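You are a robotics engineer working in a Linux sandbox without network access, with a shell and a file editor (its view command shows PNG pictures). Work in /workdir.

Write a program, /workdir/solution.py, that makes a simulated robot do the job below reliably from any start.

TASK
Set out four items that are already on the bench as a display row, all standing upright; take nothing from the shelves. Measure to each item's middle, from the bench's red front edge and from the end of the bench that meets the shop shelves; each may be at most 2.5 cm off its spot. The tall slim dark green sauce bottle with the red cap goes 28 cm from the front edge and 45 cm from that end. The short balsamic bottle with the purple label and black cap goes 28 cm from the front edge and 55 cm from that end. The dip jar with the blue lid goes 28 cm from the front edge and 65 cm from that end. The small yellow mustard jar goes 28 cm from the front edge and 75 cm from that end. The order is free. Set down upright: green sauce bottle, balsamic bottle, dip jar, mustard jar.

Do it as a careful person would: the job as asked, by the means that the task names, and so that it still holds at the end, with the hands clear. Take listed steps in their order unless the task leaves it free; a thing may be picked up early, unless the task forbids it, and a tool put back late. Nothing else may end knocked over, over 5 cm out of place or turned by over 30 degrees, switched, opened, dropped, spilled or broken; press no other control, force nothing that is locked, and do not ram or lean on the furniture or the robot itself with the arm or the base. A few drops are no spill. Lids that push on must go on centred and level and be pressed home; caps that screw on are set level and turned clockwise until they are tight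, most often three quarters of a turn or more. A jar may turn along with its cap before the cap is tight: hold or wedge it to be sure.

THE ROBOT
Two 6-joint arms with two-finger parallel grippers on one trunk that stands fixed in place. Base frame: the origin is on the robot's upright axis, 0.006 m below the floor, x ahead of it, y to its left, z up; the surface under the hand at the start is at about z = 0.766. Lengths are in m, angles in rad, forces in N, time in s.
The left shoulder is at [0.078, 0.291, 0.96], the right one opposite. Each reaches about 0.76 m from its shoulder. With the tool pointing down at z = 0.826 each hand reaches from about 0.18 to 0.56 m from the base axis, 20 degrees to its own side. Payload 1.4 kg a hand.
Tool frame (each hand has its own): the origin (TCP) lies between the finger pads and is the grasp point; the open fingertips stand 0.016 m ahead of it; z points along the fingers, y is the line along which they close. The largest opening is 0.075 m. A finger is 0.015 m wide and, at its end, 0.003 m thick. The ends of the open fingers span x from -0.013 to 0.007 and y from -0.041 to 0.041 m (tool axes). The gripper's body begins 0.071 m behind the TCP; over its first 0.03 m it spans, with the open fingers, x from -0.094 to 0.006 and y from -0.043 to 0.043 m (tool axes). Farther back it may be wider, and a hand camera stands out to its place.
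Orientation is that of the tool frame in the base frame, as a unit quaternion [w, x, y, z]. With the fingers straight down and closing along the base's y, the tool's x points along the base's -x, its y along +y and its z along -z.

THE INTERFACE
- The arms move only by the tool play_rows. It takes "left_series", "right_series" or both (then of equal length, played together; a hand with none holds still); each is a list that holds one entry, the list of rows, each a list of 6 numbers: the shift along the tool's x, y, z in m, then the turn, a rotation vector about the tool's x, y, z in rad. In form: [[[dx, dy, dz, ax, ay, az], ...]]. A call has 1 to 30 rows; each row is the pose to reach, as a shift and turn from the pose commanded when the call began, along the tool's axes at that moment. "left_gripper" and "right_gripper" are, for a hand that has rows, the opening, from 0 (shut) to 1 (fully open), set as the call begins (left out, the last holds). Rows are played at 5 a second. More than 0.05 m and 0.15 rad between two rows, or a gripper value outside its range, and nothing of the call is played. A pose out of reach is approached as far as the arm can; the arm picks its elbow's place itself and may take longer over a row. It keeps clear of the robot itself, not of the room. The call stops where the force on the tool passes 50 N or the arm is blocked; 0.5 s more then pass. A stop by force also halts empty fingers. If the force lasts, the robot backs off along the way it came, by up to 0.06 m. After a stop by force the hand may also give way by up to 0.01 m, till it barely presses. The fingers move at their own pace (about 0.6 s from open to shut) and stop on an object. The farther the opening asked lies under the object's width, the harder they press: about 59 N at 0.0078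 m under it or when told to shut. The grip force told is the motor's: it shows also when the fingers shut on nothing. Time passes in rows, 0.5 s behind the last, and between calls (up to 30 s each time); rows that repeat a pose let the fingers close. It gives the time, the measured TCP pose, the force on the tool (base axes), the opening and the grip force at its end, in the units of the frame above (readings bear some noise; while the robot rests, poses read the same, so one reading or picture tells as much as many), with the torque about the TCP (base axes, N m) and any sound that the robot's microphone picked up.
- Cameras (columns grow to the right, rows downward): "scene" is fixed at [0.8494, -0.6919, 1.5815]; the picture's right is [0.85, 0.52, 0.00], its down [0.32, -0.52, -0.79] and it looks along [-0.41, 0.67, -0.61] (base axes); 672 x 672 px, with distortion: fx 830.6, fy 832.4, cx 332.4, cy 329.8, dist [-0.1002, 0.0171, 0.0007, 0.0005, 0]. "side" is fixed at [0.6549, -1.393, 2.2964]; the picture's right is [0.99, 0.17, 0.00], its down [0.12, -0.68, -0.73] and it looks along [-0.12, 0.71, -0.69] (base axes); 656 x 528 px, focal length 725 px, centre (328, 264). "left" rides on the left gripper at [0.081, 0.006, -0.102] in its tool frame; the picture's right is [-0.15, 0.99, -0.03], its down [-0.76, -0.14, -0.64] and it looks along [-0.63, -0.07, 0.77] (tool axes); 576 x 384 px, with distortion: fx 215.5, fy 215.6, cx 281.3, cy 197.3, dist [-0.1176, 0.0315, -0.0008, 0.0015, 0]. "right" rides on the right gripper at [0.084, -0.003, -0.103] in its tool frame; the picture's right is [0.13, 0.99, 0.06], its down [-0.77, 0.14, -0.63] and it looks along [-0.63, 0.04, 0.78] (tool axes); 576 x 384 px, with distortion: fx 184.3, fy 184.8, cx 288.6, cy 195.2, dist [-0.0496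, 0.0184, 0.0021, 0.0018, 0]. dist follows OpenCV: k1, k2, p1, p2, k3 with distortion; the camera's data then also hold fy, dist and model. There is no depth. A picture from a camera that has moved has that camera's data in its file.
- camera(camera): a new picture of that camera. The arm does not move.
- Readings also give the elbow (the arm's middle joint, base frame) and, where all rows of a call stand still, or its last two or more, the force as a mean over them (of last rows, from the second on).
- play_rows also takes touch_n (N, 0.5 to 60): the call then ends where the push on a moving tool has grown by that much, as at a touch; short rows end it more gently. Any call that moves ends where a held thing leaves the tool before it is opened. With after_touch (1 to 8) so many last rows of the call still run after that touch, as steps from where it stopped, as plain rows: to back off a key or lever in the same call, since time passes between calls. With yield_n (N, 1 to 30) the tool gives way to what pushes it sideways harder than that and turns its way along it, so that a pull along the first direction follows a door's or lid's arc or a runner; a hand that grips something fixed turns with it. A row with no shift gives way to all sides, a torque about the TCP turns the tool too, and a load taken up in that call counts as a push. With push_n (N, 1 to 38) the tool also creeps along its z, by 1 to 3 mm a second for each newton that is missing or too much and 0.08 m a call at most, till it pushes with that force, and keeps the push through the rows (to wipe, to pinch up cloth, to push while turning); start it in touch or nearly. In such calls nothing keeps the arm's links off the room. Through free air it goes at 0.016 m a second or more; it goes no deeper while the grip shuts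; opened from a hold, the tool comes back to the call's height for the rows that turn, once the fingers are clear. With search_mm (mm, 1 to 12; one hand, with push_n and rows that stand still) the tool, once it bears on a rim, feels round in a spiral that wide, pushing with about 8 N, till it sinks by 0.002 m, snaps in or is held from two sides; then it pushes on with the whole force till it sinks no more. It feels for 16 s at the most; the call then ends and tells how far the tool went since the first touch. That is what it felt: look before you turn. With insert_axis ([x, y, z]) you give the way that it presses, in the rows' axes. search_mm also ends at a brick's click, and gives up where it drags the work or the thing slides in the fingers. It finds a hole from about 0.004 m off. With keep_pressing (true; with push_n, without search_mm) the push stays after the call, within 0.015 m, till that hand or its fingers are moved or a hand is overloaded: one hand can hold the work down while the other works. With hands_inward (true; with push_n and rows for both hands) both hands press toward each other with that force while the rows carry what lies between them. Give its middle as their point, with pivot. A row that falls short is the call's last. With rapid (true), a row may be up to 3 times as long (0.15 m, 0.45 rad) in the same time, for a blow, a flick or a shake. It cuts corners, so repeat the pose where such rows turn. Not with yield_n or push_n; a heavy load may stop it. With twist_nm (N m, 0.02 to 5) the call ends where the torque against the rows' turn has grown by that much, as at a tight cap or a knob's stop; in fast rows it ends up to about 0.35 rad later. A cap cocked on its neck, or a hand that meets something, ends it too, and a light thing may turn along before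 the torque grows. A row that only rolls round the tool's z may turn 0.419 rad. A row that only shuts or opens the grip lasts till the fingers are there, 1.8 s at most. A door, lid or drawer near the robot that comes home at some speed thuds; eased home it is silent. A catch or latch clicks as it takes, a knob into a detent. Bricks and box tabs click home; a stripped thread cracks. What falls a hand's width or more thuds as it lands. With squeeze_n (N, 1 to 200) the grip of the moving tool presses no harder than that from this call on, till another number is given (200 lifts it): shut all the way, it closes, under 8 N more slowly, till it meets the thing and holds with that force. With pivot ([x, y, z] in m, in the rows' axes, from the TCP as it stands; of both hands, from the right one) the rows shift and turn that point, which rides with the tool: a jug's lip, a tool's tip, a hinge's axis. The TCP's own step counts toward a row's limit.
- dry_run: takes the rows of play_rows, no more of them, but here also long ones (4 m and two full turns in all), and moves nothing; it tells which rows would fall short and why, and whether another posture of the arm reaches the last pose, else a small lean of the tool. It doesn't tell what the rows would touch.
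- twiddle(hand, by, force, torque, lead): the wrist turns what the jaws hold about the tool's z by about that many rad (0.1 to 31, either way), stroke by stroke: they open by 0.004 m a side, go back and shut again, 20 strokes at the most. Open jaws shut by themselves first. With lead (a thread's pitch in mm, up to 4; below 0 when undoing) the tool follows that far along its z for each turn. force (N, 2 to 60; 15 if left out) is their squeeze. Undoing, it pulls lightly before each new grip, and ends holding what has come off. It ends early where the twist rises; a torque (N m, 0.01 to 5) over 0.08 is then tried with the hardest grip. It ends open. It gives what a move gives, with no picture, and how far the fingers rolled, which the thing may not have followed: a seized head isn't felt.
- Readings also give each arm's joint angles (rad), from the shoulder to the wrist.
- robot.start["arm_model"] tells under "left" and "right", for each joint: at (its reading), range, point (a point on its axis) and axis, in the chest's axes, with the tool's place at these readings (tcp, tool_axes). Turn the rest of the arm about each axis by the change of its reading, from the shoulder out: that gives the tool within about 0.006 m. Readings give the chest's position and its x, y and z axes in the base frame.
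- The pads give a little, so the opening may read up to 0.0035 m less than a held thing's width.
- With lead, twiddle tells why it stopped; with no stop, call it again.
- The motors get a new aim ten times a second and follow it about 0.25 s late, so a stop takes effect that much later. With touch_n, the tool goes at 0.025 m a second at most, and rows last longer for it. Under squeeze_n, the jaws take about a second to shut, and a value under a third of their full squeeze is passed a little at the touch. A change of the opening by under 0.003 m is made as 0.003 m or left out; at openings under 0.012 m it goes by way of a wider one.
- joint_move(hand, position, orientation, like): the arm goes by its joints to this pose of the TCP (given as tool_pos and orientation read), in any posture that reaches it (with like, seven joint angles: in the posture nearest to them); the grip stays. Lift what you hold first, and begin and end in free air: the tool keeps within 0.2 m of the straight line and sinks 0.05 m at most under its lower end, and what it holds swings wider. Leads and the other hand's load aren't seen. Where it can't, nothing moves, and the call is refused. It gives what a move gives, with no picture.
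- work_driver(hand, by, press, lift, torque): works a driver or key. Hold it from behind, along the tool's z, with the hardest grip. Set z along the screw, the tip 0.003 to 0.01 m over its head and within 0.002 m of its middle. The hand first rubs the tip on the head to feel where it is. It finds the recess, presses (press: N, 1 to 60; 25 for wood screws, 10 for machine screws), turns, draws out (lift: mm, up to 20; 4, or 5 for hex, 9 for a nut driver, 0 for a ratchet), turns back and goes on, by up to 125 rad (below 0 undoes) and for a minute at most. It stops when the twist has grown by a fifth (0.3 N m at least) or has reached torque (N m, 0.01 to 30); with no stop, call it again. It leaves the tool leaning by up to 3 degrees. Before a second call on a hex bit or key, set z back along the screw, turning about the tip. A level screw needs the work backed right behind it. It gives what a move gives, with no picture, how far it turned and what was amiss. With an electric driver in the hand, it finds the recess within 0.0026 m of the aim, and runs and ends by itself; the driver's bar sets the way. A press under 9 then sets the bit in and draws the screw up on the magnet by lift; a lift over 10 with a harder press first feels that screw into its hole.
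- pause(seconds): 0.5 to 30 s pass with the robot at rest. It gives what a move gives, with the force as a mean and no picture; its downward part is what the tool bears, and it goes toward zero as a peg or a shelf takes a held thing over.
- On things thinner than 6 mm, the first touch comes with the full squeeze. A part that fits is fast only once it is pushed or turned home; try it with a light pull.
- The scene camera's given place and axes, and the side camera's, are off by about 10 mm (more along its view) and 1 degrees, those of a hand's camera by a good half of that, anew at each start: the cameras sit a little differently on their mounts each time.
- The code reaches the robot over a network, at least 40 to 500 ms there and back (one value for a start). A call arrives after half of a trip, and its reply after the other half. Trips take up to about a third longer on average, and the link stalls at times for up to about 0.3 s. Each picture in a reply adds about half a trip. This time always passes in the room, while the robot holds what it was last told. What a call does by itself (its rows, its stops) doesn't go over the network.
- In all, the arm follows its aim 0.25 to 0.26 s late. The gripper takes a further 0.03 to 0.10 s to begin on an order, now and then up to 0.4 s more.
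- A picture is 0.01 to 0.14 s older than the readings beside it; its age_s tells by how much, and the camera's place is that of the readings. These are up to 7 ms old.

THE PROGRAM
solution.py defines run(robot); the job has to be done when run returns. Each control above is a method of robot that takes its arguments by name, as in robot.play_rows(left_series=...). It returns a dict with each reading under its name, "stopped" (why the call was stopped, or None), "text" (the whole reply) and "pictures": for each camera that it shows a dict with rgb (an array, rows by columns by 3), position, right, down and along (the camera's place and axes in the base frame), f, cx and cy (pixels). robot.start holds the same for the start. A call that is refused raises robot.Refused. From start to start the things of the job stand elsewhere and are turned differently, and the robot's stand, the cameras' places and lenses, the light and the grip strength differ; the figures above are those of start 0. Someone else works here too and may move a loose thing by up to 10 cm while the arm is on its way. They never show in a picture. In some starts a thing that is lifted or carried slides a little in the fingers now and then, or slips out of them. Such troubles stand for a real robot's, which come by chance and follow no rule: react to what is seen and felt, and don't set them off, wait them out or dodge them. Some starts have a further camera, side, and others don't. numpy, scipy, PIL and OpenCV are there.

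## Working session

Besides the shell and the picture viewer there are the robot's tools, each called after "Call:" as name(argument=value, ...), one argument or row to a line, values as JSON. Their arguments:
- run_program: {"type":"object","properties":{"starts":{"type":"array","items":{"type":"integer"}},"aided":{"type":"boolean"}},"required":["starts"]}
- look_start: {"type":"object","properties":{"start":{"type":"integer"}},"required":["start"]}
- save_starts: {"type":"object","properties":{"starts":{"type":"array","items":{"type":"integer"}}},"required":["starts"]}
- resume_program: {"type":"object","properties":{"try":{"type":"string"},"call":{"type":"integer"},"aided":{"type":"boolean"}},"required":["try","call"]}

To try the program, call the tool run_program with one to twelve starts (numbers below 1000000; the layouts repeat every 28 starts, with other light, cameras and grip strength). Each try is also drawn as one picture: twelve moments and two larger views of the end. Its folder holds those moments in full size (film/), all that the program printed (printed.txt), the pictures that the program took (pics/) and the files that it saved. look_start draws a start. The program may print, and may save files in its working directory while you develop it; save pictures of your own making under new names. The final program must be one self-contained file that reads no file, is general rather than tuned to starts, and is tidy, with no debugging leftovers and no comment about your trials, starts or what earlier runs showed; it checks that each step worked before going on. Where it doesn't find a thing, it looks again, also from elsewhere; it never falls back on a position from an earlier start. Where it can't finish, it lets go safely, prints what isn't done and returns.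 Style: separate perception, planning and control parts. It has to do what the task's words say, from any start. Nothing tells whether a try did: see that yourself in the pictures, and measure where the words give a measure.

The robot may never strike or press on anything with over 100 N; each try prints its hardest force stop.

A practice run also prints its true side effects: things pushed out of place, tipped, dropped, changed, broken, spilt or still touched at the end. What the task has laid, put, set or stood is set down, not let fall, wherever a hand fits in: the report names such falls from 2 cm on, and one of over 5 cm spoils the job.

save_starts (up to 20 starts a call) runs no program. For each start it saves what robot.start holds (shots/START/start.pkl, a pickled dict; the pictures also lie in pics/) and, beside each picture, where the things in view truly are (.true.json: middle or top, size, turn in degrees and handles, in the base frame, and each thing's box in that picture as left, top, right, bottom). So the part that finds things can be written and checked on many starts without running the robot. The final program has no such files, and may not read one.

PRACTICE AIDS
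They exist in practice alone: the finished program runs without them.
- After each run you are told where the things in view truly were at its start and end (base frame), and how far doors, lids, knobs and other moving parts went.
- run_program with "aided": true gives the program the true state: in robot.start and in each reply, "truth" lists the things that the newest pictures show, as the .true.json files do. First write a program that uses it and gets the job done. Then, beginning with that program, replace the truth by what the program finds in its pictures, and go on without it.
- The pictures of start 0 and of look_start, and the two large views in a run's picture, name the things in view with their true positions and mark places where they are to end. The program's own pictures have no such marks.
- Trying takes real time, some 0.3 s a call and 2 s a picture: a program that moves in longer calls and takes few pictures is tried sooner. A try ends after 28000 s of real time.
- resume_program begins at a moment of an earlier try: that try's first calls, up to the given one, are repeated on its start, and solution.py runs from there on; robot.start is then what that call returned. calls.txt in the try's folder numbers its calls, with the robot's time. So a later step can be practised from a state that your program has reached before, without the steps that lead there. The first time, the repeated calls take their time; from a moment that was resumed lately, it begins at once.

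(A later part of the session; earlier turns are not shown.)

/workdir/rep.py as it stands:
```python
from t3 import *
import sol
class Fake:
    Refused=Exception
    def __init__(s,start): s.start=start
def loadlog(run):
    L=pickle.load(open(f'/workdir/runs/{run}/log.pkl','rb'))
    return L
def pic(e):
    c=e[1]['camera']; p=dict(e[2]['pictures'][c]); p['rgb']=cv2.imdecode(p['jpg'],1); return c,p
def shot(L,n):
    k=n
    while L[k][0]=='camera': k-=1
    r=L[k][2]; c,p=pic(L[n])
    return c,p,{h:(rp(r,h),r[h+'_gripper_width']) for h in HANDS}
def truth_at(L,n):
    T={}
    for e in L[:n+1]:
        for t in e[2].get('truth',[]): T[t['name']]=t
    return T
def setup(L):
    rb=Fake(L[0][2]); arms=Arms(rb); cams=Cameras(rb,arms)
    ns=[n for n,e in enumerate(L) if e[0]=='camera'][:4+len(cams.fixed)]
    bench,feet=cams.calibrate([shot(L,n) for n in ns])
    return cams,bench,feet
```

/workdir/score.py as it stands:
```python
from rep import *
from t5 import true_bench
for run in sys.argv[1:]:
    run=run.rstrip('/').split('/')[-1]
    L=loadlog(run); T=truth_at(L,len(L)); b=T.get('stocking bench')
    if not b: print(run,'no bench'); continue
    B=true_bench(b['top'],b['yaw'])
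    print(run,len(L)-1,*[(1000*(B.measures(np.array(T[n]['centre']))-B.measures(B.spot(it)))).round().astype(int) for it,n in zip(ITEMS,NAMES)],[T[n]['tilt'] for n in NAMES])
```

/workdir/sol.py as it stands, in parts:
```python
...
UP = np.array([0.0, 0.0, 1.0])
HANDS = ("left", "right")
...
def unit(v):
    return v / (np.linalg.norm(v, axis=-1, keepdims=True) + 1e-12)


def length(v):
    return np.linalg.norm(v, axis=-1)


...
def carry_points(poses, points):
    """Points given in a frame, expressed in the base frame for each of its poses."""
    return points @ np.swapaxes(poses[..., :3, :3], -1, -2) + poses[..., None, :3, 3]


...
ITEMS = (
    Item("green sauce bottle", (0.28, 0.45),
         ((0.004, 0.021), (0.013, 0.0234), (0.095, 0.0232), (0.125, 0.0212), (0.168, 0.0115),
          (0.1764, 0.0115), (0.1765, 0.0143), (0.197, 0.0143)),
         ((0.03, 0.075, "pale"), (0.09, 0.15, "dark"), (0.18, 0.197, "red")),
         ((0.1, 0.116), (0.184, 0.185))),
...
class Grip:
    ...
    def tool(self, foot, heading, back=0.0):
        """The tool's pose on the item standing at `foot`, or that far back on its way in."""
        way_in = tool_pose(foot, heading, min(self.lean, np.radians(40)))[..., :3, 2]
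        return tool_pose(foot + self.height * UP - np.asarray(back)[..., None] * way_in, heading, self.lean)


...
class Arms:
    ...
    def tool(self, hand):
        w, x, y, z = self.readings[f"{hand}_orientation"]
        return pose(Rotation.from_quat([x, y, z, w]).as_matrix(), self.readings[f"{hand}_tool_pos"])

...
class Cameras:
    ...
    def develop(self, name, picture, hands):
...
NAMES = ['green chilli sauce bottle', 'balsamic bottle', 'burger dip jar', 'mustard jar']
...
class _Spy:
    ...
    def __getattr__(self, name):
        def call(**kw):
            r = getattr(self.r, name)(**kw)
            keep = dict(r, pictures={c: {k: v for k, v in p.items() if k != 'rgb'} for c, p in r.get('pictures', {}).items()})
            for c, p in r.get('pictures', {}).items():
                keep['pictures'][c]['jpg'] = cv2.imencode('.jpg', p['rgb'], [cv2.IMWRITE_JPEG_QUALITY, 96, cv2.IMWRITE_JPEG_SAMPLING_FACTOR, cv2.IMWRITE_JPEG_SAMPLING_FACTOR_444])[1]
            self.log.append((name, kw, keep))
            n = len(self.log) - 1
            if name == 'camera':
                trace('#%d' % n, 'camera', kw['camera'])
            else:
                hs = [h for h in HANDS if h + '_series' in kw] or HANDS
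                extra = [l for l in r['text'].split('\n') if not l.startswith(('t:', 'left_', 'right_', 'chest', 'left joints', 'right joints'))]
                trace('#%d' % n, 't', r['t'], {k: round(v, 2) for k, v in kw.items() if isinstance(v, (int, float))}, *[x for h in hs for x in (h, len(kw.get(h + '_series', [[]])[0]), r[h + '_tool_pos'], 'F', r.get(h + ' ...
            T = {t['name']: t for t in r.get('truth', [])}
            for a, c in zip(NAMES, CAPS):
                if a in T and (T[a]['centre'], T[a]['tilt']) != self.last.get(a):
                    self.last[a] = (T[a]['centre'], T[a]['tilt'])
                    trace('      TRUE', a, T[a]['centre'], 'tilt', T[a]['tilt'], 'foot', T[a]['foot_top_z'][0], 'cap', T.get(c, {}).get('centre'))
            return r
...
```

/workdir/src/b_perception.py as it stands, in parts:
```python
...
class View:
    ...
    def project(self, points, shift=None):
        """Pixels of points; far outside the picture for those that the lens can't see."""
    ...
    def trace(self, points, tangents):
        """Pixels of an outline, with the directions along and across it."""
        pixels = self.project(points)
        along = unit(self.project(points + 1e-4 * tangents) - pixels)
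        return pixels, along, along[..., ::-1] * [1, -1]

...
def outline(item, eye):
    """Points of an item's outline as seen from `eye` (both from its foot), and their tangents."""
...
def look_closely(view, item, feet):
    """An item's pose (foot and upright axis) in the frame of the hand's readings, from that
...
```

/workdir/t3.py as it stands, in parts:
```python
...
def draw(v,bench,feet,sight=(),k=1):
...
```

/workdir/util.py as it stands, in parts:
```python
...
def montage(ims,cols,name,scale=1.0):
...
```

Call:
run_program(
  starts=[7,8,9,10,11,12,13,14],
  aided=true,
)

```text
start 7: the program ran to its end; ended at 195 s after 132 calls; force stops 0; side effects: none; picture: runs/008_start7/film.png
truly, at the start (base frame, m): green chilli sauce bottle middle [0.362, 0.048, 0.857], turned 70.0 degrees; stocking bench top [0.742, -0.191, 0.76], turned -92.0 degrees; balsamic bottle middle [0.41, 0.213, 0.827], turned 34.0 degrees; burger dip jar middle [0.386, -0.2, 0.81], turned -49.0 degrees; mustard jar middle [0.398, -0.089, 0.802], turned 129.0 degrees; green chilli sauce cap middle [0.362, 0.048, 0.948], turned 70.0 degrees; mustard lid middle [0.398, -0.089, 0.84], turned 129.0 degrees; burger dip lid middle [0.386, -0.2, 0.855], turned -49.0 degrees; balsamic cap middle [0.411, 0.213, 0.886], turned 34.0 degrees; rubber stamp middle [0.652, -0.1, 0.799], turned -58.0 degrees; tasting dish middle [0.504, -0.385, 0.775], turned -48.0 degrees; ink pad middle [0.639, -0.286, 0.768], turned -84.0 degrees
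truly, at the end (base frame, m): green chilli sauce bottle middle [0.511, 0.168, 0.857], turned 104.0 degrees; stocking bench top [0.742, -0.191, 0.76], turned -92.0 degrees; balsamic bottle middle [0.511, 0.071, 0.827], turned 1.0 degrees; burger dip jar middle [0.497, -0.032, 0.81], turned -5.0 degrees; mustard jar middle [0.493, -0.125, 0.802], turned 159.0 degrees; tasting dish middle [0.504, -0.385, 0.775], turned -48.0 degrees; tasting dish middle [0.499, -0.505, 0.775], turned -123.0 degrees; mustard lid middle [0.493, -0.125, 0.84], turned 159.0 degrees; green chilli sauce cap middle [0.511, 0.168, 0.948], turned 104.0 degrees; burger dip lid middle [0.497, -0.032, 0.855], turned -5.0 degrees; teaspoon middle [0.597, -0.489, 0.767], turned -113.0 degrees; sponge middle [0.52, -0.617, 0.776]; ink pad middle [0.639, -0.286, 0.768], turned -84.0 degrees
truly, parts that move: top drawer slides from 0 (shut) to 645 (open) mm: 0 at the start, 0 to 0 on the way, 0 at the end; second drawer slides from 0 (shut) to 645 (open) mm: 0 at the start, 0 to 0 on the way, 0 at the end; print key slides from 0 (shut) to 3 (open) mm: -0 at the start, -0 to -0 on the way, -0 at the end; clear key slides from 0 (shut) to 3 (open) mm: -0 at the start, -0 to -0 on the way, -0 at the end; power switch slides from 0 (shut) to 10 (open) mm: 10 at the start, 10 to 10 on the way, 10 at the end; left stock cupboard door turns from 0 (shut) to 108 (open) degrees: 0 at the start, 0 to 0 on the way, 0 at the end; label printer hood turns from 0 (shut) to 100 (open) degrees: -0 at the start, -0 to -0 on the way, -0 at the end; check scale tare button slides from 0 (shut) to 2 (open) mm: -0 at the start, -0 to -0 on the way, -0 at the end
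Done: the green sauce bottle stands 0.2 cm from its spot.
Done: the balsamic bottle stands 0.4 cm from its spot.
Done: the dip jar stands 0.7 cm from its spot.
Done: the mustard jar stands 0.7 cm from its spot.

start 8: the program ran to its end; ended at 199 s after 132 calls; force stops 0; side effects: none; picture: runs/008_start8/film.png
truly, at the start (base frame, m): green chilli sauce bottle middle [0.403, 0.148, 0.863], turned -149.0 degrees; balsamic bottle middle [0.439, 0.262, 0.833], turned -135.0 degrees; burger dip jar middle [0.427, -0.113, 0.816], turned -47.0 degrees; mustard jar middle [0.421, 0.013, 0.808], turned -122.0 degrees; green chilli sauce cap middle [0.403, 0.148, 0.954], turned -149.0 degrees; balsamic cap middle [0.439, 0.262, 0.892], turned -135.0 degrees; burger dip lid middle [0.427, -0.113, 0.861], turned -47.0 degrees; mustard lid middle [0.421, 0.013, 0.846], turned -122.0 degrees; tasting dish middle [0.519, -0.312, 0.781], turned -122.0 degrees; top drawer middle [0.596, 0.384, 0.662], slid to 0.0 (shut 0.0, open 0.645)
truly, at the end (base frame, m): green chilli sauce bottle middle [0.532, 0.249, 0.863], turned -132.0 degrees; stocking bench top [0.764, -0.117, 0.766], turned -92.0 degrees; balsamic bottle middle [0.536, 0.138, 0.833], turned 171.0 degrees; burger dip jar middle [0.524, 0.046, 0.816], turned -27.0 degrees; mustard jar middle [0.516, -0.049, 0.808], turned -115.0 degrees; green chilli sauce cap middle [0.532, 0.249, 0.954], turned -132.0 degrees; tasting dish middle [0.519, -0.312, 0.781], turned -122.0 degrees; tasting dish middle [0.521, -0.429, 0.781], turned -86.0 degrees; sponge middle [0.543, -0.544, 0.782]; mustard lid middle [0.516, -0.049, 0.846], turned -115.0 degrees; balsamic cap middle [0.536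, 0.138, 0.892], turned 171.0 degrees
truly, parts that move: top drawer slides from 0 (shut) to 645 (open) mm: 0 at the start, 0 to 0 on the way, 0 at the end; clear key slides from 0 (shut) to 3 (open) mm: -0 at the start, -0 to -0 on the way, -0 at the end; power switch slides from 0 (shut) to 10 (open) mm: 10 at the start, 10 to 10 on the way, 10 at the end; left stock cupboard door turns from 0 (shut) to 108 (open) degrees: 0 at the start, 0 to 0 on the way, 0 at the end; print key slides from 0 (shut) to 3 (open) mm: -0 at the start, -0 to -0 on the way, -0 at the end; label printer hood turns from 0 (shut) to 100 (open) degrees: -0 at the start, -0 to -0 on the way, -0 at the end; second drawer slides from 0 (shut) to 645 (open) mm: 0 at the start, 0 to 0 on the way, 0 at the end
Done: the green sauce bottle stands 0.4 cm from its spot.
Done: the balsamic bottle stands 1.2 cm from its spot.
Done: the dip jar stands 0.1 cm from its spot.
Done: the mustard jar stands 0.5 cm from its spot.

start 9: the program ran to its end; ended at 261 s after 136 calls; force stops 0; side effects: none; picture: runs/008_start9/film.png
truly, at the start (base frame, m): green chilli sauce bottle middle [0.369, 0.028, 0.863], turned 20.0 degrees; stocking bench top [0.772, -0.251, 0.766], turned -96.0 degrees; balsamic bottle middle [0.4, 0.147, 0.833], turned 143.0 degrees; burger dip jar middle [0.38, -0.244, 0.816], turned -48.0 degrees; mustard jar middle [0.374, -0.119, 0.808], turned -93.0 degrees; green chilli sauce cap middle [0.369, 0.028, 0.954], turned 20.0 degrees; balsamic cap middle [0.4, 0.147, 0.892], turned 143.0 degrees; burger dip lid middle [0.38, -0.244, 0.861], turned -48.0 degrees; mustard lid middle [0.374, -0.119, 0.846], turned -93.0 degrees; rubber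 stamp middle [0.633, -0.203, 0.805], turned -117.0 degrees; tasting dish middle [0.546, -0.42, 0.781], turned -112.0 degrees
truly, at the end (base frame, m): green chilli sauce bottle middle [0.572, 0.128, 0.863], turned 52.0 degrees; stocking bench top [0.772, -0.251, 0.766], turned -96.0 degrees; balsamic bottle middle [0.552, 0.029, 0.833], turned 118.0 degrees; burger dip jar middle [0.547, -0.077, 0.816], turned -23.0 degrees; mustard jar middle [0.534, -0.168, 0.808], turned -97.0 degrees; mustard lid middle [0.534, -0.168, 0.846], turned -97.0 degrees; tasting dish middle [0.546, -0.42, 0.781], turned -112.0 degrees; tasting dish middle [0.506, -0.55, 0.781], turned -83.0 degrees; burger dip lid middle [0.547, -0.077, 0.861], turned -23.0 degrees; green chilli sauce cap middle [0.572, 0.128, 0.954], turned 52.0 degrees
truly, parts that move: left stock cupboard door turns from 0 (shut) to 108 (open) degrees: 0 at the start, 0 to 0 on the way, 0 at the end; power switch slides from 0 (shut) to 10 (open) mm: 10 at the start, 10 to 10 on the way, 10 at the end; clear key slides from 0 (shut) to 3 (open) mm: -0 at the start, -0 to -0 on the way, -0 at the end; print key slides from 0 (shut) to 3 (open) mm: -0 at the start, -0 to -0 on the way, -0 at the end; label printer hood turns from 0 (shut) to 100 (open) degrees: -0 at the start, -0 to -0 on the way, -0 at the end; top drawer slides from 0 (shut) to 645 (open) mm: 0 at the start, 0 to 0 on the way, 0 at the end; second drawer slides from 0 (shut) to 645 (open) mm: 0 at the start, 0 to 0 on the way, 0 at the end
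Done: the green sauce bottle stands 1.1 cm from its spot.
Done: the balsamic bottle stands 0.4 cm from its spot.
Done: the dip jar stands 0.7 cm from its spot.
Done: the mustard jar stands 0.5 cm from its spot.

start 10: the program ran to its end; ended at 187 s after 133 calls; force stops 0; side effects: none; picture: runs/008_start10/film.png
truly, at the start (base frame, m): green chilli sauce bottle middle [0.32, 0.106, 0.862], turned 171.0 degrees; stocking bench top [0.721, -0.165, 0.766], turned -92.0 degrees; balsamic bottle middle [0.339, 0.208, 0.832], turned -41.0 degrees; burger dip jar middle [0.347, -0.181, 0.815], turned -53.0 degrees; mustard jar middle [0.358, -0.047, 0.807], turned 76.0 degrees; mustard lid middle [0.358, -0.047, 0.845], turned 76.0 degrees; green chilli sauce cap middle [0.32, 0.106, 0.953], turned 171.0 degrees; burger dip lid middle [0.347, -0.181, 0.86], turned -53.0 degrees; balsamic cap middle [0.339, 0.208, 0.891], turned -41.0 degrees; tasting dish middle [0.462, -0.351, 0.78], turned -48.0 degrees
truly, at the end (base frame, m): green chilli sauce bottle middle [0.491, 0.198, 0.862], turned 153.0 degrees; stocking bench top [0.721, -0.165, 0.766], turned -92.0 degrees; balsamic bottle middle [0.487, 0.098, 0.832], turned -60.0 degrees; burger dip jar middle [0.481, -0.008, 0.815], turned -41.0 degrees; mustard jar middle [0.476, -0.097, 0.807], turned 81.0 degrees; tasting dish middle [0.462, -0.351, 0.78], turned -48.0 degrees; tasting dish middle [0.449, -0.463, 0.78], turned -86.0 degrees; green chilli sauce cap middle [0.491, 0.198, 0.953], turned 153.0 degrees; mustard lid middle [0.476, -0.097, 0.845], turned 81.0 degrees; teaspoon middle [0.561, -0.442, 0.773], turned -130.0 degrees; sponge middle [0.497, -0.591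, 0.782]; burger dip lid middle [0.481, -0.008, 0.86], turned -41.0 degrees; ink pad middle [0.638, -0.288, 0.774], turned -86.0 degrees; balsamic cap middle [0.487, 0.098, 0.891], turned -60.0 degrees
truly, parts that move: power switch slides from 0 (shut) to 10 (open) mm: 10 at the start, 10 to 10 on the way, 10 at the end; top drawer slides from 0 (shut) to 645 (open) mm: 0 at the start, 0 to 0 on the way, 0 at the end; print key slides from 0 (shut) to 3 (open) mm: -0 at the start, -0 to -0 on the way, -0 at the end; clear key slides from 0 (shut) to 3 (open) mm: -0 at the start, -0 to -0 on the way, -0 at the end; second drawer slides from 0 (shut) to 645 (open) mm: 0 at the start, 0 to 0 on the way, 0 at the end; label printer hood turns from 0 (shut) to 100 (open) degrees: -0 at the start, -0 to -0 on the way, -0 at the end; left stock cupboard door turns from 0 (shut) to 108 (open) degrees: 0 at the start, 0 to 0 on the way, 0 at the end
Done: the green sauce bottle stands 0.4 cm from its spot.
Done: the balsamic bottle stands 0.3 cm from its spot.
Done: the dip jar stands 0.3 cm from its spot.
Done: the mustard jar stands 0.7 cm from its spot.

start 11: the program ran to its end; ended at 198 s after 136 calls; force stops 0; side effects: none; picture: runs/008_start11/film.png
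truly, at the start (base frame, m): green chilli sauce bottle middle [0.396, 0.157, 0.848], turned 151.0 degrees; stocking bench top [0.754, -0.123, 0.751], turned -89.0 degrees; balsamic bottle middle [0.354, 0.229, 0.818], turned 102.0 degrees; burger dip jar middle [0.378, -0.159, 0.801], turned -65.0 degrees; mustard jar middle [0.335, -0.013, 0.793], turned 21.0 degrees; balsamic cap middle [0.354, 0.229, 0.877], turned 102.0 degrees; green chilli sauce cap middle [0.396, 0.157, 0.939], turned 151.0 degrees; burger dip lid middle [0.378, -0.159, 0.846], turned -65.0 degrees; mustard lid middle [0.335, -0.013, 0.831], turned 21.0 degrees; tasting dish middle [0.535, -0.32, 0.766], turned -76.0 degrees; ink pad middle [0.642, -0.207, 0.759], turned -85.0 degrees; rubber stamp middle [0.685, -0.026, 0.79], turned -39.0 degrees
truly, at the end (base frame, m): green chilli sauce bottle middle [0.504, 0.226, 0.848], turned 117.0 degrees; stocking bench top [0.754, -0.123, 0.751], turned -89.0 degrees; balsamic bottle middle [0.499, 0.13, 0.818], turned 55.0 degrees; burger dip jar middle [0.503, 0.032, 0.801], turned -13.0 degrees; mustard jar middle [0.513, -0.074, 0.793], turned 39.0 degrees; green chilli sauce cap middle [0.504, 0.226, 0.939], turned 117.0 degrees; tasting dish middle [0.535, -0.32, 0.766], turned -76.0 degrees; tasting dish middle [0.574, -0.457, 0.766], turned -68.0 degrees; mustard lid middle [0.513, -0.074, 0.831], turned 39.0 degrees; balsamic cap middle [0.499, 0.13, 0.877], turned 55.0 degrees; sponge middle [0.559, -0.563, 0.768]
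truly, parts that move: power switch slides from 0 (shut) to 10 (open) mm: 10 at the start, 10 to 10 on the way, 10 at the end; clear key slides from 0 (shut) to 3 (open) mm: -0 at the start, -0 to -0 on the way, -0 at the end; left stock cupboard door turns from 0 (shut) to 108 (open) degrees: 0 at the start, 0 to 0 on the way, 0 at the end; print key slides from 0 (shut) to 3 (open) mm: -0 at the start, -0 to -0 on the way, -0 at the end; top drawer slides from 0 (shut) to 645 (open) mm: 0 at the start, 0 to 0 on the way, 0 at the end; second drawer slides from 0 (shut) to 645 (open) mm: 0 at the start, 0 to 0 on the way, 0 at the end; label printer hood turns from 0 (shut) to 100 (open) degrees: -0 at the start, -0 to -0 on the way, -0 at the end
Done: the green sauce bottle stands 0.4 cm from its spot.
Done: the balsamic bottle stands 0.8 cm from its spot.
Done: the dip jar stands 0.8 cm from its spot.
Done: the mustard jar stands 0.5 cm from its spot.

start 12: the program ran to its end; ended at 244 s after 170 calls; force stops 0; side effects: none; picture: runs/008_start12/film.png
truly, at the start (base frame, m): green chilli sauce bottle middle [0.329, 0.121, 0.866], turned -153.0 degrees; stocking bench top [0.751, -0.062, 0.769], turned -86.0 degrees; balsamic bottle middle [0.301, 0.236, 0.835], turned -125.0 degrees; burger dip jar middle [0.378, -0.134, 0.819], turned -141.0 degrees; mustard jar middle [0.331, 0.029, 0.81], turned 124.0 degrees; balsamic cap middle [0.301, 0.236, 0.894], turned -125.0 degrees; green chilli sauce cap middle [0.329, 0.121, 0.957], turned -153.0 degrees; burger dip lid middle [0.378, -0.134, 0.863], turned -141.0 degrees; mustard lid middle [0.331, 0.029, 0.849], turned 124.0 degrees; tasting dish middle [0.518, -0.275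, 0.784], turned -37.0 degrees; top drawer middle [0.533, 0.42, 0.665], slid to 0.0 (shut 0.0, open 0.645); rubber stamp middle [0.653, -0.021, 0.808], turned -36.0 degrees; power switch middle [0.719, 0.172, 0.808], slid to 0.01 (shut 0.0, open 0.01); ink pad middle [0.663, -0.186, 0.777], turned -50.0 degrees
truly, at the end (base frame, m): green chilli sauce bottle middle [0.481, 0.276, 0.866], turned -157.0 degrees; stocking bench top [0.751, -0.062, 0.769], turned -86.0 degrees; balsamic bottle middle [0.493, 0.175, 0.835], turned 178.0 degrees; burger dip jar middle [0.487, 0.079, 0.819], turned -103.0 degrees; mustard jar middle [0.51, -0.017, 0.81], turned 69.0 degrees; green chilli sauce cap middle [0.481, 0.276, 0.957], turned -157.0 degrees; tasting dish middle [0.518, -0.275, 0.784], turned -37.0 degrees; balsamic cap middle [0.493, 0.175, 0.894], turned 178.0 degrees; sponge middle [0.574, -0.509, 0.785]; tasting dish middle [0.627, -0.387, 0.784], turned -114.0 degrees; stock card middle [0.387, -0.702, 0.769], turned -86.0 degrees
truly, parts that move: top drawer slides from 0 (shut) to 645 (open) mm: 0 at the start, 0 to 0 on the way, 0 at the end; power switch slides from 0 (shut) to 10 (open) mm: 10 at the start, 10 to 10 on the way, 10 at the end; left stock cupboard door turns from 0 (shut) to 108 (open) degrees: 0 at the start, 0 to 0 on the way, 0 at the end; clear key slides from 0 (shut) to 3 (open) mm: -0 at the start, -0 to -0 on the way, -0 at the end; print key slides from 0 (shut) to 3 (open) mm: -0 at the start, -0 to -0 on the way, -0 at the end; second drawer slides from 0 (shut) to 645 (open) mm: 0 at the start, 0 to 0 on the way, 0 at the end; label printer hood turns from 0 (shut) to 100 (open) degrees: -0 at the start, -0 to -0 on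 the way, -0 at the end
Done: the green sauce bottle stands 0.3 cm from its spot.
Done: the balsamic bottle stands 0.4 cm from its spot.
Done: the dip jar stands 1.0 cm from its spot.
Done: the mustard jar stands 1.0 cm from its spot.

start 13: the program ran to its end; ended at 244 s after 172 calls; force stops 0; side effects: none; picture: runs/008_start13/film.png
truly, at the start (base frame, m): green chilli sauce bottle middle [0.433, 0.139, 0.865], turned 7.0 degrees; stocking bench top [0.821, -0.081, 0.768], turned -85.0 degrees; balsamic bottle middle [0.4, 0.221, 0.834], turned 51.0 degrees; burger dip jar middle [0.446, -0.122, 0.818], turned -74.0 degrees; mustard jar middle [0.471, 0.009, 0.809], turned 39.0 degrees; green chilli sauce cap middle [0.433, 0.139, 0.956], turned 7.0 degrees; balsamic cap middle [0.4, 0.221, 0.893], turned 51.0 degrees; burger dip lid middle [0.446, -0.122, 0.862], turned -74.0 degrees; mustard lid middle [0.471, 0.009, 0.848], turned 39.0 degrees; tasting dish middle [0.587, -0.297, 0.783], turned -80.0 degrees
truly, at the end (base frame, m): green chilli sauce bottle middle [0.551, 0.246, 0.865], turned 24.0 degrees; stocking bench top [0.821, -0.081, 0.768], turned -85.0 degrees; balsamic bottle middle [0.557, 0.148, 0.834], turned 28.0 degrees; burger dip jar middle [0.563, 0.049, 0.818], turned -88.0 degrees; mustard jar middle [0.577, -0.049, 0.809], turned 11.0 degrees; green chilli sauce cap middle [0.551, 0.246, 0.956], turned 24.0 degrees; tasting dish middle [0.587, -0.297, 0.783], turned -80.0 degrees; balsamic cap middle [0.557, 0.148, 0.893], turned 28.0 degrees
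truly, parts that move: power switch slides from 0 (shut) to 10 (open) mm: 10 at the start, 10 to 10 on the way, 10 at the end; clear key slides from 0 (shut) to 3 (open) mm: -0 at the start, -0 to -0 on the way, -0 at the end; print key slides from 0 (shut) to 3 (open) mm: -0 at the start, -0 to -0 on the way, -0 at the end; left stock cupboard door turns from 0 (shut) to 108 (open) degrees: 0 at the start, 0 to 0 on the way, 0 at the end; label printer hood turns from 0 (shut) to 100 (open) degrees: -0 at the start, -0 to -0 on the way, -0 at the end; top drawer slides from 0 (shut) to 645 (open) mm: 0 at the start, 0 to 0 on the way, 0 at the end; second drawer slides from 0 (shut) to 645 (open) mm: 0 at the start, 0 to 0 on the way, 0 at the end
Done: the green sauce bottle stands 0.5 cm from its spot.
Done: the balsamic bottle stands 0.3 cm from its spot.
Done: the dip jar stands 0.3 cm from its spot.
Done: the mustard jar stands 0.5 cm from its spot.

start 14: the program ran to its end; ended at 247 s after 164 calls; force stops 0; side effects: none; picture: runs/008_start14/film.png
truly, at the start (base frame, m): green chilli sauce bottle middle [0.382, 0.202, 0.862], turned -20.0 degrees; stocking bench top [0.762, -0.014, 0.765], turned -83.0 degrees; balsamic bottle middle [0.353, 0.341, 0.831], turned 4.0 degrees; burger dip jar middle [0.454, -0.093, 0.815], turned -68.0 degrees; mustard jar middle [0.405, 0.047, 0.806], turned -108.0 degrees; green chilli sauce cap middle [0.382, 0.202, 0.953], turned -20.0 degrees; balsamic cap middle [0.353, 0.341, 0.89], turned 4.0 degrees; mustard lid middle [0.405, 0.047, 0.845], turned -108.0 degrees; burger dip lid middle [0.454, -0.093, 0.859], turned -68.0 degrees; tasting dish middle [0.571, -0.208, 0.78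], turned -81.0 degrees; top drawer middle [0.518, 0.455, 0.661], slid to 0.0 (shut 0.0, open 0.645); rubber stamp middle [0.684, -0.005, 0.804], turned -85.0 degrees
truly, at the end (base frame, m): green chilli sauce bottle middle [0.479, 0.304, 0.862], turned 66.0 degrees; stocking bench top [0.762, -0.014, 0.765], turned -83.0 degrees; balsamic bottle middle [0.491, 0.201, 0.831], turned -47.0 degrees; burger dip jar middle [0.502, 0.103, 0.815], turned -39.0 degrees; mustard jar middle [0.505, 0.012, 0.806], turned -89.0 degrees; green chilli sauce cap middle [0.479, 0.304, 0.953], turned 66.0 degrees; balsamic cap middle [0.491, 0.201, 0.89], turned -47.0 degrees; tasting dish middle [0.545, -0.363, 0.78], turned -128.0 degrees; tasting dish middle [0.571, -0.208, 0.78], turned -81.0 degrees; sponge middle [0.61, -0.47, 0.781]; top drawer middle [0.518, 0.455, 0.661], slid to 0.0 (shut 0.0, open 0.645); burger dip lid middle [0.502, 0.103, 0.859], turned -39.0 degrees; stock card middle [0.433, -0.673, 0.765], turned -83.0 degrees
truly, parts that move: top drawer slides from 0 (shut) to 645 (open) mm: 0 at the start, 0 to 0 on the way, 0 at the end; power switch slides from 0 (shut) to 10 (open) mm: 10 at the start, 10 to 10 on the way, 10 at the end; print key slides from 0 (shut) to 3 (open) mm: -0 at the start, -0 to -0 on the way, -0 at the end; clear key slides from 0 (shut) to 3 (open) mm: -0 at the start, -0 to -0 on the way, -0 at the end; second drawer slides from 0 (shut) to 645 (open) mm: 0 at the start, 0 to 0 on the way, 0 at the end; label printer hood turns from 0 (shut) to 100 (open) degrees: -0 at the start, -0 to -0 on the way, -0 at the end; check scale tare button slides from 0 (shut) to 2 (open) mm: -0 at the start, -0 to -0 on the way, -0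 at the end
Looking again, since the left hand fell short (stopped in row 29 (left hand): the held thing left the tool; the commanded pose is now the measured one).
Done: the green sauce bottle stands 0.3 cm from its spot.
Done: the balsamic bottle stands 0.6 cm from its spot.
Done: the dip jar stands 0.5 cm from its spot.
Done: the mustard jar stands 0.8 cm from its spot.
```

```bash
cd /workdir; python score.py runs/008*; n=$(grep -n "STOP" runs/008_start14/trace.txt | head -1 | cut -d: -f1); sed -n "$((n-16)),$((n+22))p" runs/008_start14/trace.txt | grep -v camera | cut -c1-150; grep -n "plan" runs/008_start14/trace.txt | cut -c1-220
```

```text
008_start10 133 [ 3 -8] [ 2 -8] [ 0 -2] [ -2 -12] [0, 0, 0, 0]
008_start11 136 [ 2 -6] [ -5 -10] [ -3 -12] [ 5 -6] [0, 0, 0, 0]
008_start12 170 [ 0 -9] [ 5 -7] [ -8 -12] [  8 -15] [0, 0, 0, 0]
008_start13 172 [ 5 -2] [ 2 -4] [ 0 -5] [ 5 -6] [0, 0, 0, 0]
008_start14 164 [ 3 -3] [3 1] [ 2 -1] [ -6 -10] [0, 0, 0, 0]
008_start7 132 [ 2 -4] [ 5 -7] [-5 -3] [ -6 -10] [0, 0, 0, 0]
008_start8 132 [  1 -11] [9 0] [ 0 -8] [ -5 -12] [0, 0, 0, 0]
008_start9 136 [ 7 -9] [-3 -8] [ 4 -3] [  0 -11] [0, 0, 0, 0]
   moved left left over [-0.261  0.384  0.042] [-0.063 -0.056  0.132]
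#21 t 30.800 {'squeeze_n': 40.0, 'left_gripper': 0.0} left 6 [0.3956, 0.1905, 0.8859] F [0.44, 0.73, 1.15] w 0.0436 34.0 
#24 t 33.600 {} left 3 [0.3889, 0.1915, 0.8863] F [1.1, 1.1, -5.0] w 0.0436 34.6 
      TRUE green chilli sauce bottle [0.375, 0.203, 0.862] tilt 2 foot 0.765 cap [0.378, 0.202, 0.953]
   moved left left over [ 6.339 -0.916 12.842] [-0.482 -1.991 -0.424]
#25 t 34.900 {} left 3 [0.3881, 0.192, 0.8867] F [0.7, -0.1, -6.4] w 0.0436 34.2 
      TRUE green chilli sauce bottle [0.373, 0.203, 0.863] tilt 3 foot 0.764 cap [0.378, 0.202, 0.954]
   moved left left over [13.44  -2.367 24.234] [-0.961 -4.979 -0.539]
#26 t 36.100 {} left 3 [0.3917, 0.1919, 0.8929] F [1.6, -0.8, -3.5] w 0.0436 34.6 
      TRUE green chilli sauce bottle [0.377, 0.202, 0.868] tilt 2 foot 0.770 cap [0.38, 0.202, 0.959]
   moved left left over [16.054 -3.586 29.921] [-1.129 -6.557 -0.645]
#27 t 37.200 {} left 2 [0.3948, 0.1904, 0.8972] F [2.0, 0.6, -5.3] w 0.0436 34.9 
      TRUE green chilli sauce bottle [0.381, 0.202, 0.872] tilt 1 foot 0.775 cap [0.382, 0.202, 0.963]
   moved left left over [16.018 -3.418 31.062] [-1.205 -6.799 -0.65 ]
#28 t 44.400 {} left 29 [0.4968, 0.3286, 0.9203] F [-0.3, -0.6, 0.2] w 0.0228 38.6 STOP stopped in row 29 (left hand): the held thing left the tool; t
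      TRUE green chilli sauce bottle [0.468, 0.306, 0.863] tilt 3 foot 0.764 cap [0.471, 0.302, 0.954]
   moved left left over [2.686 2.356 7.962] [ 0.342 -0.699  0.133]
PRINT Looking again, since the left hand fell short (stopped in row 29 (left hand): the held thing left the tool; the commanded pose is now the measur
#29 t 46.700 {} left 8 [0.5133, 0.3282, 0.9219] F [-0.1, 0.0, 8.6] w 0.0228 38.5 
      TRUE green chilli sauce bottle [0.492, 0.305, 0.863] tilt 5 foot 0.763 cap [0.484, 0.301, 0.954]
#30 t 47.900 {} left 3 [0.5157, 0.3278, 0.9225] F [-0.7, -0.1, 9.4] w 0.0228 38.5 
      TRUE green chilli sauce bottle [0.496, 0.305, 0.863] tilt 6 foot 0.763 cap [0.486, 0.302, 0.954]
#31 t 49.200 {} left 3 [0.5172, 0.3282, 0.9225] F [-1.5, 0.0, 8.9] w 0.0228 39.0 
      TRUE green chilli sauce bottle [0.498, 0.305, 0.863] tilt 7 foot 0.763 cap [0.487, 0.302, 0.953]
#32 t 50.500 {'squeeze_n': 40.0, 'left_gripper': 0.38} left 3 [0.5103, 0.3283, 0.9093] F [-1.48, 0.05, 6.75] w 0.0304 8.9 
      TRUE green chilli sauce bottle [0.495, 0.309, 0.863] tilt 8 foot 0.763 cap [0.482, 0.308, 0.953]
#33 t 52.400 {'squeeze_n': 40.0, 'left_gripper': 1.0} left 3 [0.5005, 0.3283, 0.8868] F [-1.88, 0.18, 3.65] w 0.0744 0.2 
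      TRUE green chilli sauce bottle [0.505, 0.314, 0.862] tilt 0 foot 0.765 cap [0.505, 0.314, 0.953]
#34 t 55.000 {} left 10 [0.444, 0.2804, 0.9415] F [1.0, 1.0, -2.6] w 0.0744 0.1 
      TRUE green chilli sauce bottle [0.502, 0.314, 0.862] tilt 0 foot 0.765 cap [0.502, 0.314, 0.953]
way 0.152
#35 t 58.900 {} left 16 [0.2699, 0.4491, 1.0336] F [-1.1, -1.1, -2.1] w 0.0744 0.0 
state [0.155 0.722 0.763] 6.730 [0.503 0.314] [0.354 0.343] [ 0.455 -0.093] [0.405 0.047] bench [0.298 0.445] [0.153 0.4  ] [0.203 0.844] [0.17  0.699
15:plan green sauce bottle 0.012 6.139 ('left', np.float64(65.0), np.float64(0.11408877297196678), array([-36.685,  19.315,  40.938]), array([0.166, 0.542, 0.214, 0.535, 0.272, 0.45 ]))
73:plan balsamic bottle 0.012 6.248 ('left', np.float64(45.0), np.float64(0.08211774900609145), array([48.28 ,  5.867, -2.168]), array([0.153, 0.4  , 0.243, 0.559, 0.272, 0.55 ]))
125:plan green sauce bottle 0.012 0.760 ('left', np.float64(65.0), np.float64(0.11408877297196678), array([1.899, 1.418, 0.938]), array([0.298, 0.445, 0.285, 0.448, 0.272, 0.45 ]))
183:plan dip jar 0.012 3.230 ('right', np.float64(35.0), np.float64(0.06596921191630917), array([27.682, 10.866, 62.805]), array([0.203, 0.844, 0.277, 0.752, 0.272, 0.65 ]))
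238:plan mustard jar 0.012 2.405 ('right', np.float64(45.0), 0.046, array([45.193, 54.757, 64.321]), array([0.17 , 0.699, 0.181, 0.72 , 0.272, 0.75 ]))
```

```bash
cd /workdir && cat > picks.py <<'EOF'
from rep import *
for run in sys.argv[1:]:
    run=run.rstrip('/').split('/')[-1]
    L=loadlog(run); out=[]
    for n,(nm,kw,r) in enumerate(L):
        for h in HANDS:
            if kw.get(h+'_gripper')==0.0:
                T=truth_at(L,n-1); tool=rp(r,h); name=min(NAMES,key=lambda a:length(tool[:2,3]-T[a]['centre'][:2]))
                ah=unit(np.cross(tool[:3,1],UP)); d=tool[:3,3]-np.array([*T[name]['centre'][:2],T[name]['foot_top_z'][0]])
                mv=length(np.subtract(truth_at(L,n)[name]['centre'],truth_at(L,n-6)[name]['centre']))
                m=n+1; seq=''
                while m<len(L) and not L[m][1].get(h+'_gripper'):
                    if L[m][0]!='camera':
                        t=truth_at(L,m)[name]; seq+=' %d/%d'%(round(1000*(t['foot_top_z'][0]-T[name]['foot_top_z'][0])),t['tilt'])+('*' if len(L[m][1][h+'_series'][0])>10 else '')
                    m+=1
                out.append('%s %s deep %3d lat %3d z %3d moved %d |%s'%(h[0],name[:3],1000*d@ah,1000*d@np.cross(UP,ah),1000*d[2],1000*mv,seq))
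    print(run); print('\n'.join('  '+o for o in sorted(out)))
EOF
python picks.py runs/008*
```

```text
008_start10
  r bal deep   9 lat  -2 z  92 moved 4 | 0/1 0/2 0/2 5/1 13/0 31/2* 7/2 0/0 0/0
  r bur deep   5 lat   1 z  65 moved 1 | 0/2 8/2 9/1* 2/1 0/1 0/1
  r gre deep  12 lat   3 z 124 moved 1 | 0/1 0/2 0/2 3/2 10/0 13/1* 1/1 0/0* 0/0
  r mus deep  10 lat   5 z  45 moved 2 | 0/2 7/1 11/1 17/2* 2/2 0/1 0/1
008_start11
  l mus deep  10 lat  10 z  40 moved 4 | 0/2 1/3 9/1 15/0* 0/0 0/0 0/0
  r bal deep   3 lat   4 z  84 moved 1 | 0/0 0/2 0/2 8/1 27/2* 6/2 0/1 0/1
  r bur deep  -3 lat   1 z  60 moved 0 | 0/1 7/2 11/1 13/1* 0/1 0/1 0/1
  r gre deep  19 lat   2 z 130 moved 0 | 0/1 0/1 0/2 1/2 6/1 9/1 18/4* 0/4 0/1* 0/1
008_start12
  r bal deep   7 lat  13 z  92 moved 1 | 0/1 -1/2 0/2 5/0 5/1 6/1 6/2 3/2 0/1* 0/1
  r bal deep  24 lat   4 z  96 moved 6 | 0/1 0/1 0/2 6/1 9/1 25/5* 2/5 -1/3 -1/3
  r bur deep   6 lat  10 z  76 moved 1 | 0/1 6/1 10/1 14/3* -1/3 -1/3 -1/3
  r gre deep   8 lat  18 z 128 moved 2 | 0/1 -1/2 -1/2 3/2 9/1 12/1* 0/1 0/1 0/0
  r mus deep  18 lat  14 z  63 moved 1 | 0/1 4/2 10/1 20/4* 4/4 -1/3 -1/2
008_start13
  l bal deep   7 lat   0 z  76 moved 1 | -1/2 4/2 9/1 11/1* 3/1 0/0 0/0
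  l bur deep   3 lat   1 z  66 moved 1 | -1/1 2/2 6/1 7/1 4/1 2/1 0/0 0/0
  l gre deep   5 lat   2 z 108 moved 0 | -1/2 -1/2 -1/2 3/2 10/0 15/1* 0/1 0/1* 0/1
  l mus deep   7 lat   1 z  40 moved 1 | 0/1 -1/2 8/1 15/1* 1/1 -1/1 0/0
  r bur deep   9 lat   0 z  65 moved 4 | 0/1 0/3 8/1 9/4* -1/4 -1/3 -1/3
008_start14
  l bal deep  -2 lat   0 z  76 moved 0 | 0/3 5/1 -1/2* -1/2 0/2 -1/2
  l gre deep   5 lat  -1 z 118 moved 2 | 0/1 -1/3 -1/3 8/1 9/1 7/0 0/1 0/0
  l gre deep  17 lat  -1 z 120 moved 0 | 0/2 -1/3 5/2 10/1 -1/3* -2/5 -2/6 -2/7
  r bur deep   8 lat   6 z  77 moved 2 | 0/1 -1/2 9/1 14/3* -1/3 -1/2 -1/2
  r mus deep   7 lat  13 z  57 moved 0 | 0/1 -1/2 4/2 9/1 22/4* 3/4 -1/2 -1/2
008_start7
  l bal deep   0 lat   2 z  73 moved 1 | 0/2 -1/3 7/2 10/1 15/1* 2/1 0/1 0/1
  l gre deep  12 lat   2 z 106 moved 2 | 0/2 -1/3 0/3 8/1 12/1* 0/1 0/0* 0/1
  r bur deep   0 lat   2 z  64 moved 0 | -1/2 8/1 11/2* 2/1 0/1 0/1
  r mus deep   2 lat   2 z  47 moved 1 | 0/1 5/2 10/1 19/2* 2/2 0/1 0/1
008_start8
  l bal deep   1 lat  -1 z  66 moved 2 | 0/2 1/3 7/2 14/0 16/2* 0/2 -1/3 -1/3
  l gre deep  25 lat   6 z 101 moved 1 | 0/2 0/2 5/2 9/1 17/1* 1/1 0/1 0/1
  r bur deep   0 lat   5 z  70 moved 0 | 0/1 1/3 11/0 14/1* 0/1 0/1 0/1
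  r mus deep   5 lat   6 z  50 moved 0 | 0/1 1/3 7/1 21/1* 1/1 0/1 0/1
008_start9
  l bal deep   2 lat   5 z  79 moved 2 | 0/2 1/3 8/1 14/0 17/2* 6/2 0/0 0/0
  l gre deep  14 lat   7 z 111 moved 3 | 0/1 0/2 2/1 7/0 12/1 16/2* 0/2 0/1 0/1
  r bur deep   8 lat   1 z  72 moved 1 | 0/1 6/1 12/0 14/2* 3/2 0/1 0/1
  r mus deep  16 lat   3 z  52 moved 3 | 0/2 5/2 10/1 17/2* 1/2 0/1 0/1
```

```bash
cd /workdir && python picks.py runs/007* | grep -E "gre|bal|start"; cat > t7.py <<'EOF'
from rep import *
def looks(run):
  L=loadlog(run); cams,bench,feet=setup(L)
  lines=open(f'runs/{run}/trace.txt').read().split('\n')
  for i,l in enumerate(lines):
    if l.startswith('close') and lines[i-1][0]=='#':
        n=int(lines[i-1].split()[0][1:]); it=[x for x in ITEMS if x.name in l][0]
        T=truth_at(L,n); ft={it:np.array([*T[a]['centre'][:2],bench.corner[2]]) for it,a in zip(ITEMS,NAMES)}
        s=shot(L,n); yield n,it,s,cams,ft
def crop(v,it,P,k=3):
    im=draw(v,None,{},k=k)
    U=v.project(carry_points(P,outline(it,(v.eye-P[:3,3])@P[:3,:3])[0]))
    for u in U:
        if abs(u).max()<3000: cv2.circle(im,tuple(np.rint((u+.5)*k-.5).astype(int)),1,(0,255,0),-1)
    c=int(np.clip(np.median(U[:,0])*k,55*k,500*k))
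    return im[:300*k,c-55*k:c+55*k][::-1,::-1]
if __name__=='__main__':
  ims=[]
  for run in sys.argv[1:]:
    for n,it,s,cams,ft in list(x for x in looks(run) if x[1] is ITEMS[0])[:2]:
        v=cams.develop(*s); print(run,n,cams.mount_errors[s[0]],end=' '); ims.append(crop(v,it,look_closely(v,it,ft)))
  montage(ims,6,'pics/a.png')
EOF
python t7.py 008_start8 008_start11 008_start14
```

```text
007_start1
  r bal deep  -1 lat  -1 z  78 moved 1 | 0/3 24/2* 16/1 9/1 4/1 0/1 0/1
  r gre deep   6 lat  -5 z 109 moved 0 | -1/4 15/4* 8/4 -1/4 -1/3
007_start2
  r bal deep  -1 lat  -4 z  63 moved 1 | -1/3 20/3* 12/3 7/2 0/2 0/1
  r gre deep   6 lat  -5 z 107 moved 1 | 0/3 6/5* -1/5 -1/4
  r gre deep  11 lat  -4 z 109 moved 1 | 0/2 9/4 0/4 -1/3
007_start3
  l bal deep   2 lat   1 z  84 moved 1 | 15/3 15/3* 8/2 2/2 0/1
  l gre deep  10 lat  -3 z 121 moved 1 | 9/4 9/4* -1/4 0/3
007_start4
  l bal deep   0 lat   3 z  73 moved 0 | 11/3 18/2* 9/2 2/3 -1/2 0/0
  l gre deep  11 lat   4 z 108 moved 0 | -2/5 18/4* 7/4 0/4 -1/3
007_start5
  r bal deep  11 lat   0 z  79 moved 1 | 0/3 22/3* 15/3 8/3 0/3 0/2
  r gre deep   8 lat   0 z 118 moved 0 | 0/4 3/5* -1/4 0/2
007_start6
  l bal deep   6 lat   0 z  83 moved 0 | 15/3 16/2* 7/2 0/2 0/1
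  l gre deep  16 lat   0 z 119 moved 1 | 6/4 16/3* 7/3 0/3 -1/2
008_start8 78 [-0.002 -0.007 -0.007] close green sauce bottle colours 0.918 edges 0.476 [-1.93 -0.61] [ 20.289  -4.097 -14.896]
008_start8 80 [-0.002 -0.007 -0.007] close green sauce bottle colours 0.766 edges 0.472 [-1.814  0.843] [22.81  -3.999 -8.396]
008_start11 47 [-0.007 -0.002  0.001] close green sauce bottle colours 0.540 edges 0.509 [2.081 1.868] [-3.36  18.462 10.039]
008_start11 49 [-0.007 -0.002  0.001] close green sauce bottle colours 0.509 edges 0.500 [-1.969  7.757] [-4.334 16.413 15.093]
008_start14 16 [ 0.007  0.    -0.011] close green sauce bottle colours 0.962 edges 0.505 [-2.337 -2.748] [ 19.244 -16.648  10.646]
008_start14 18 [ 0.007  0.    -0.011] close green sauce bottle colours 0.787 edges 0.500 [-2.603 -3.969] [ 14.244 -12.033  10.108]
```

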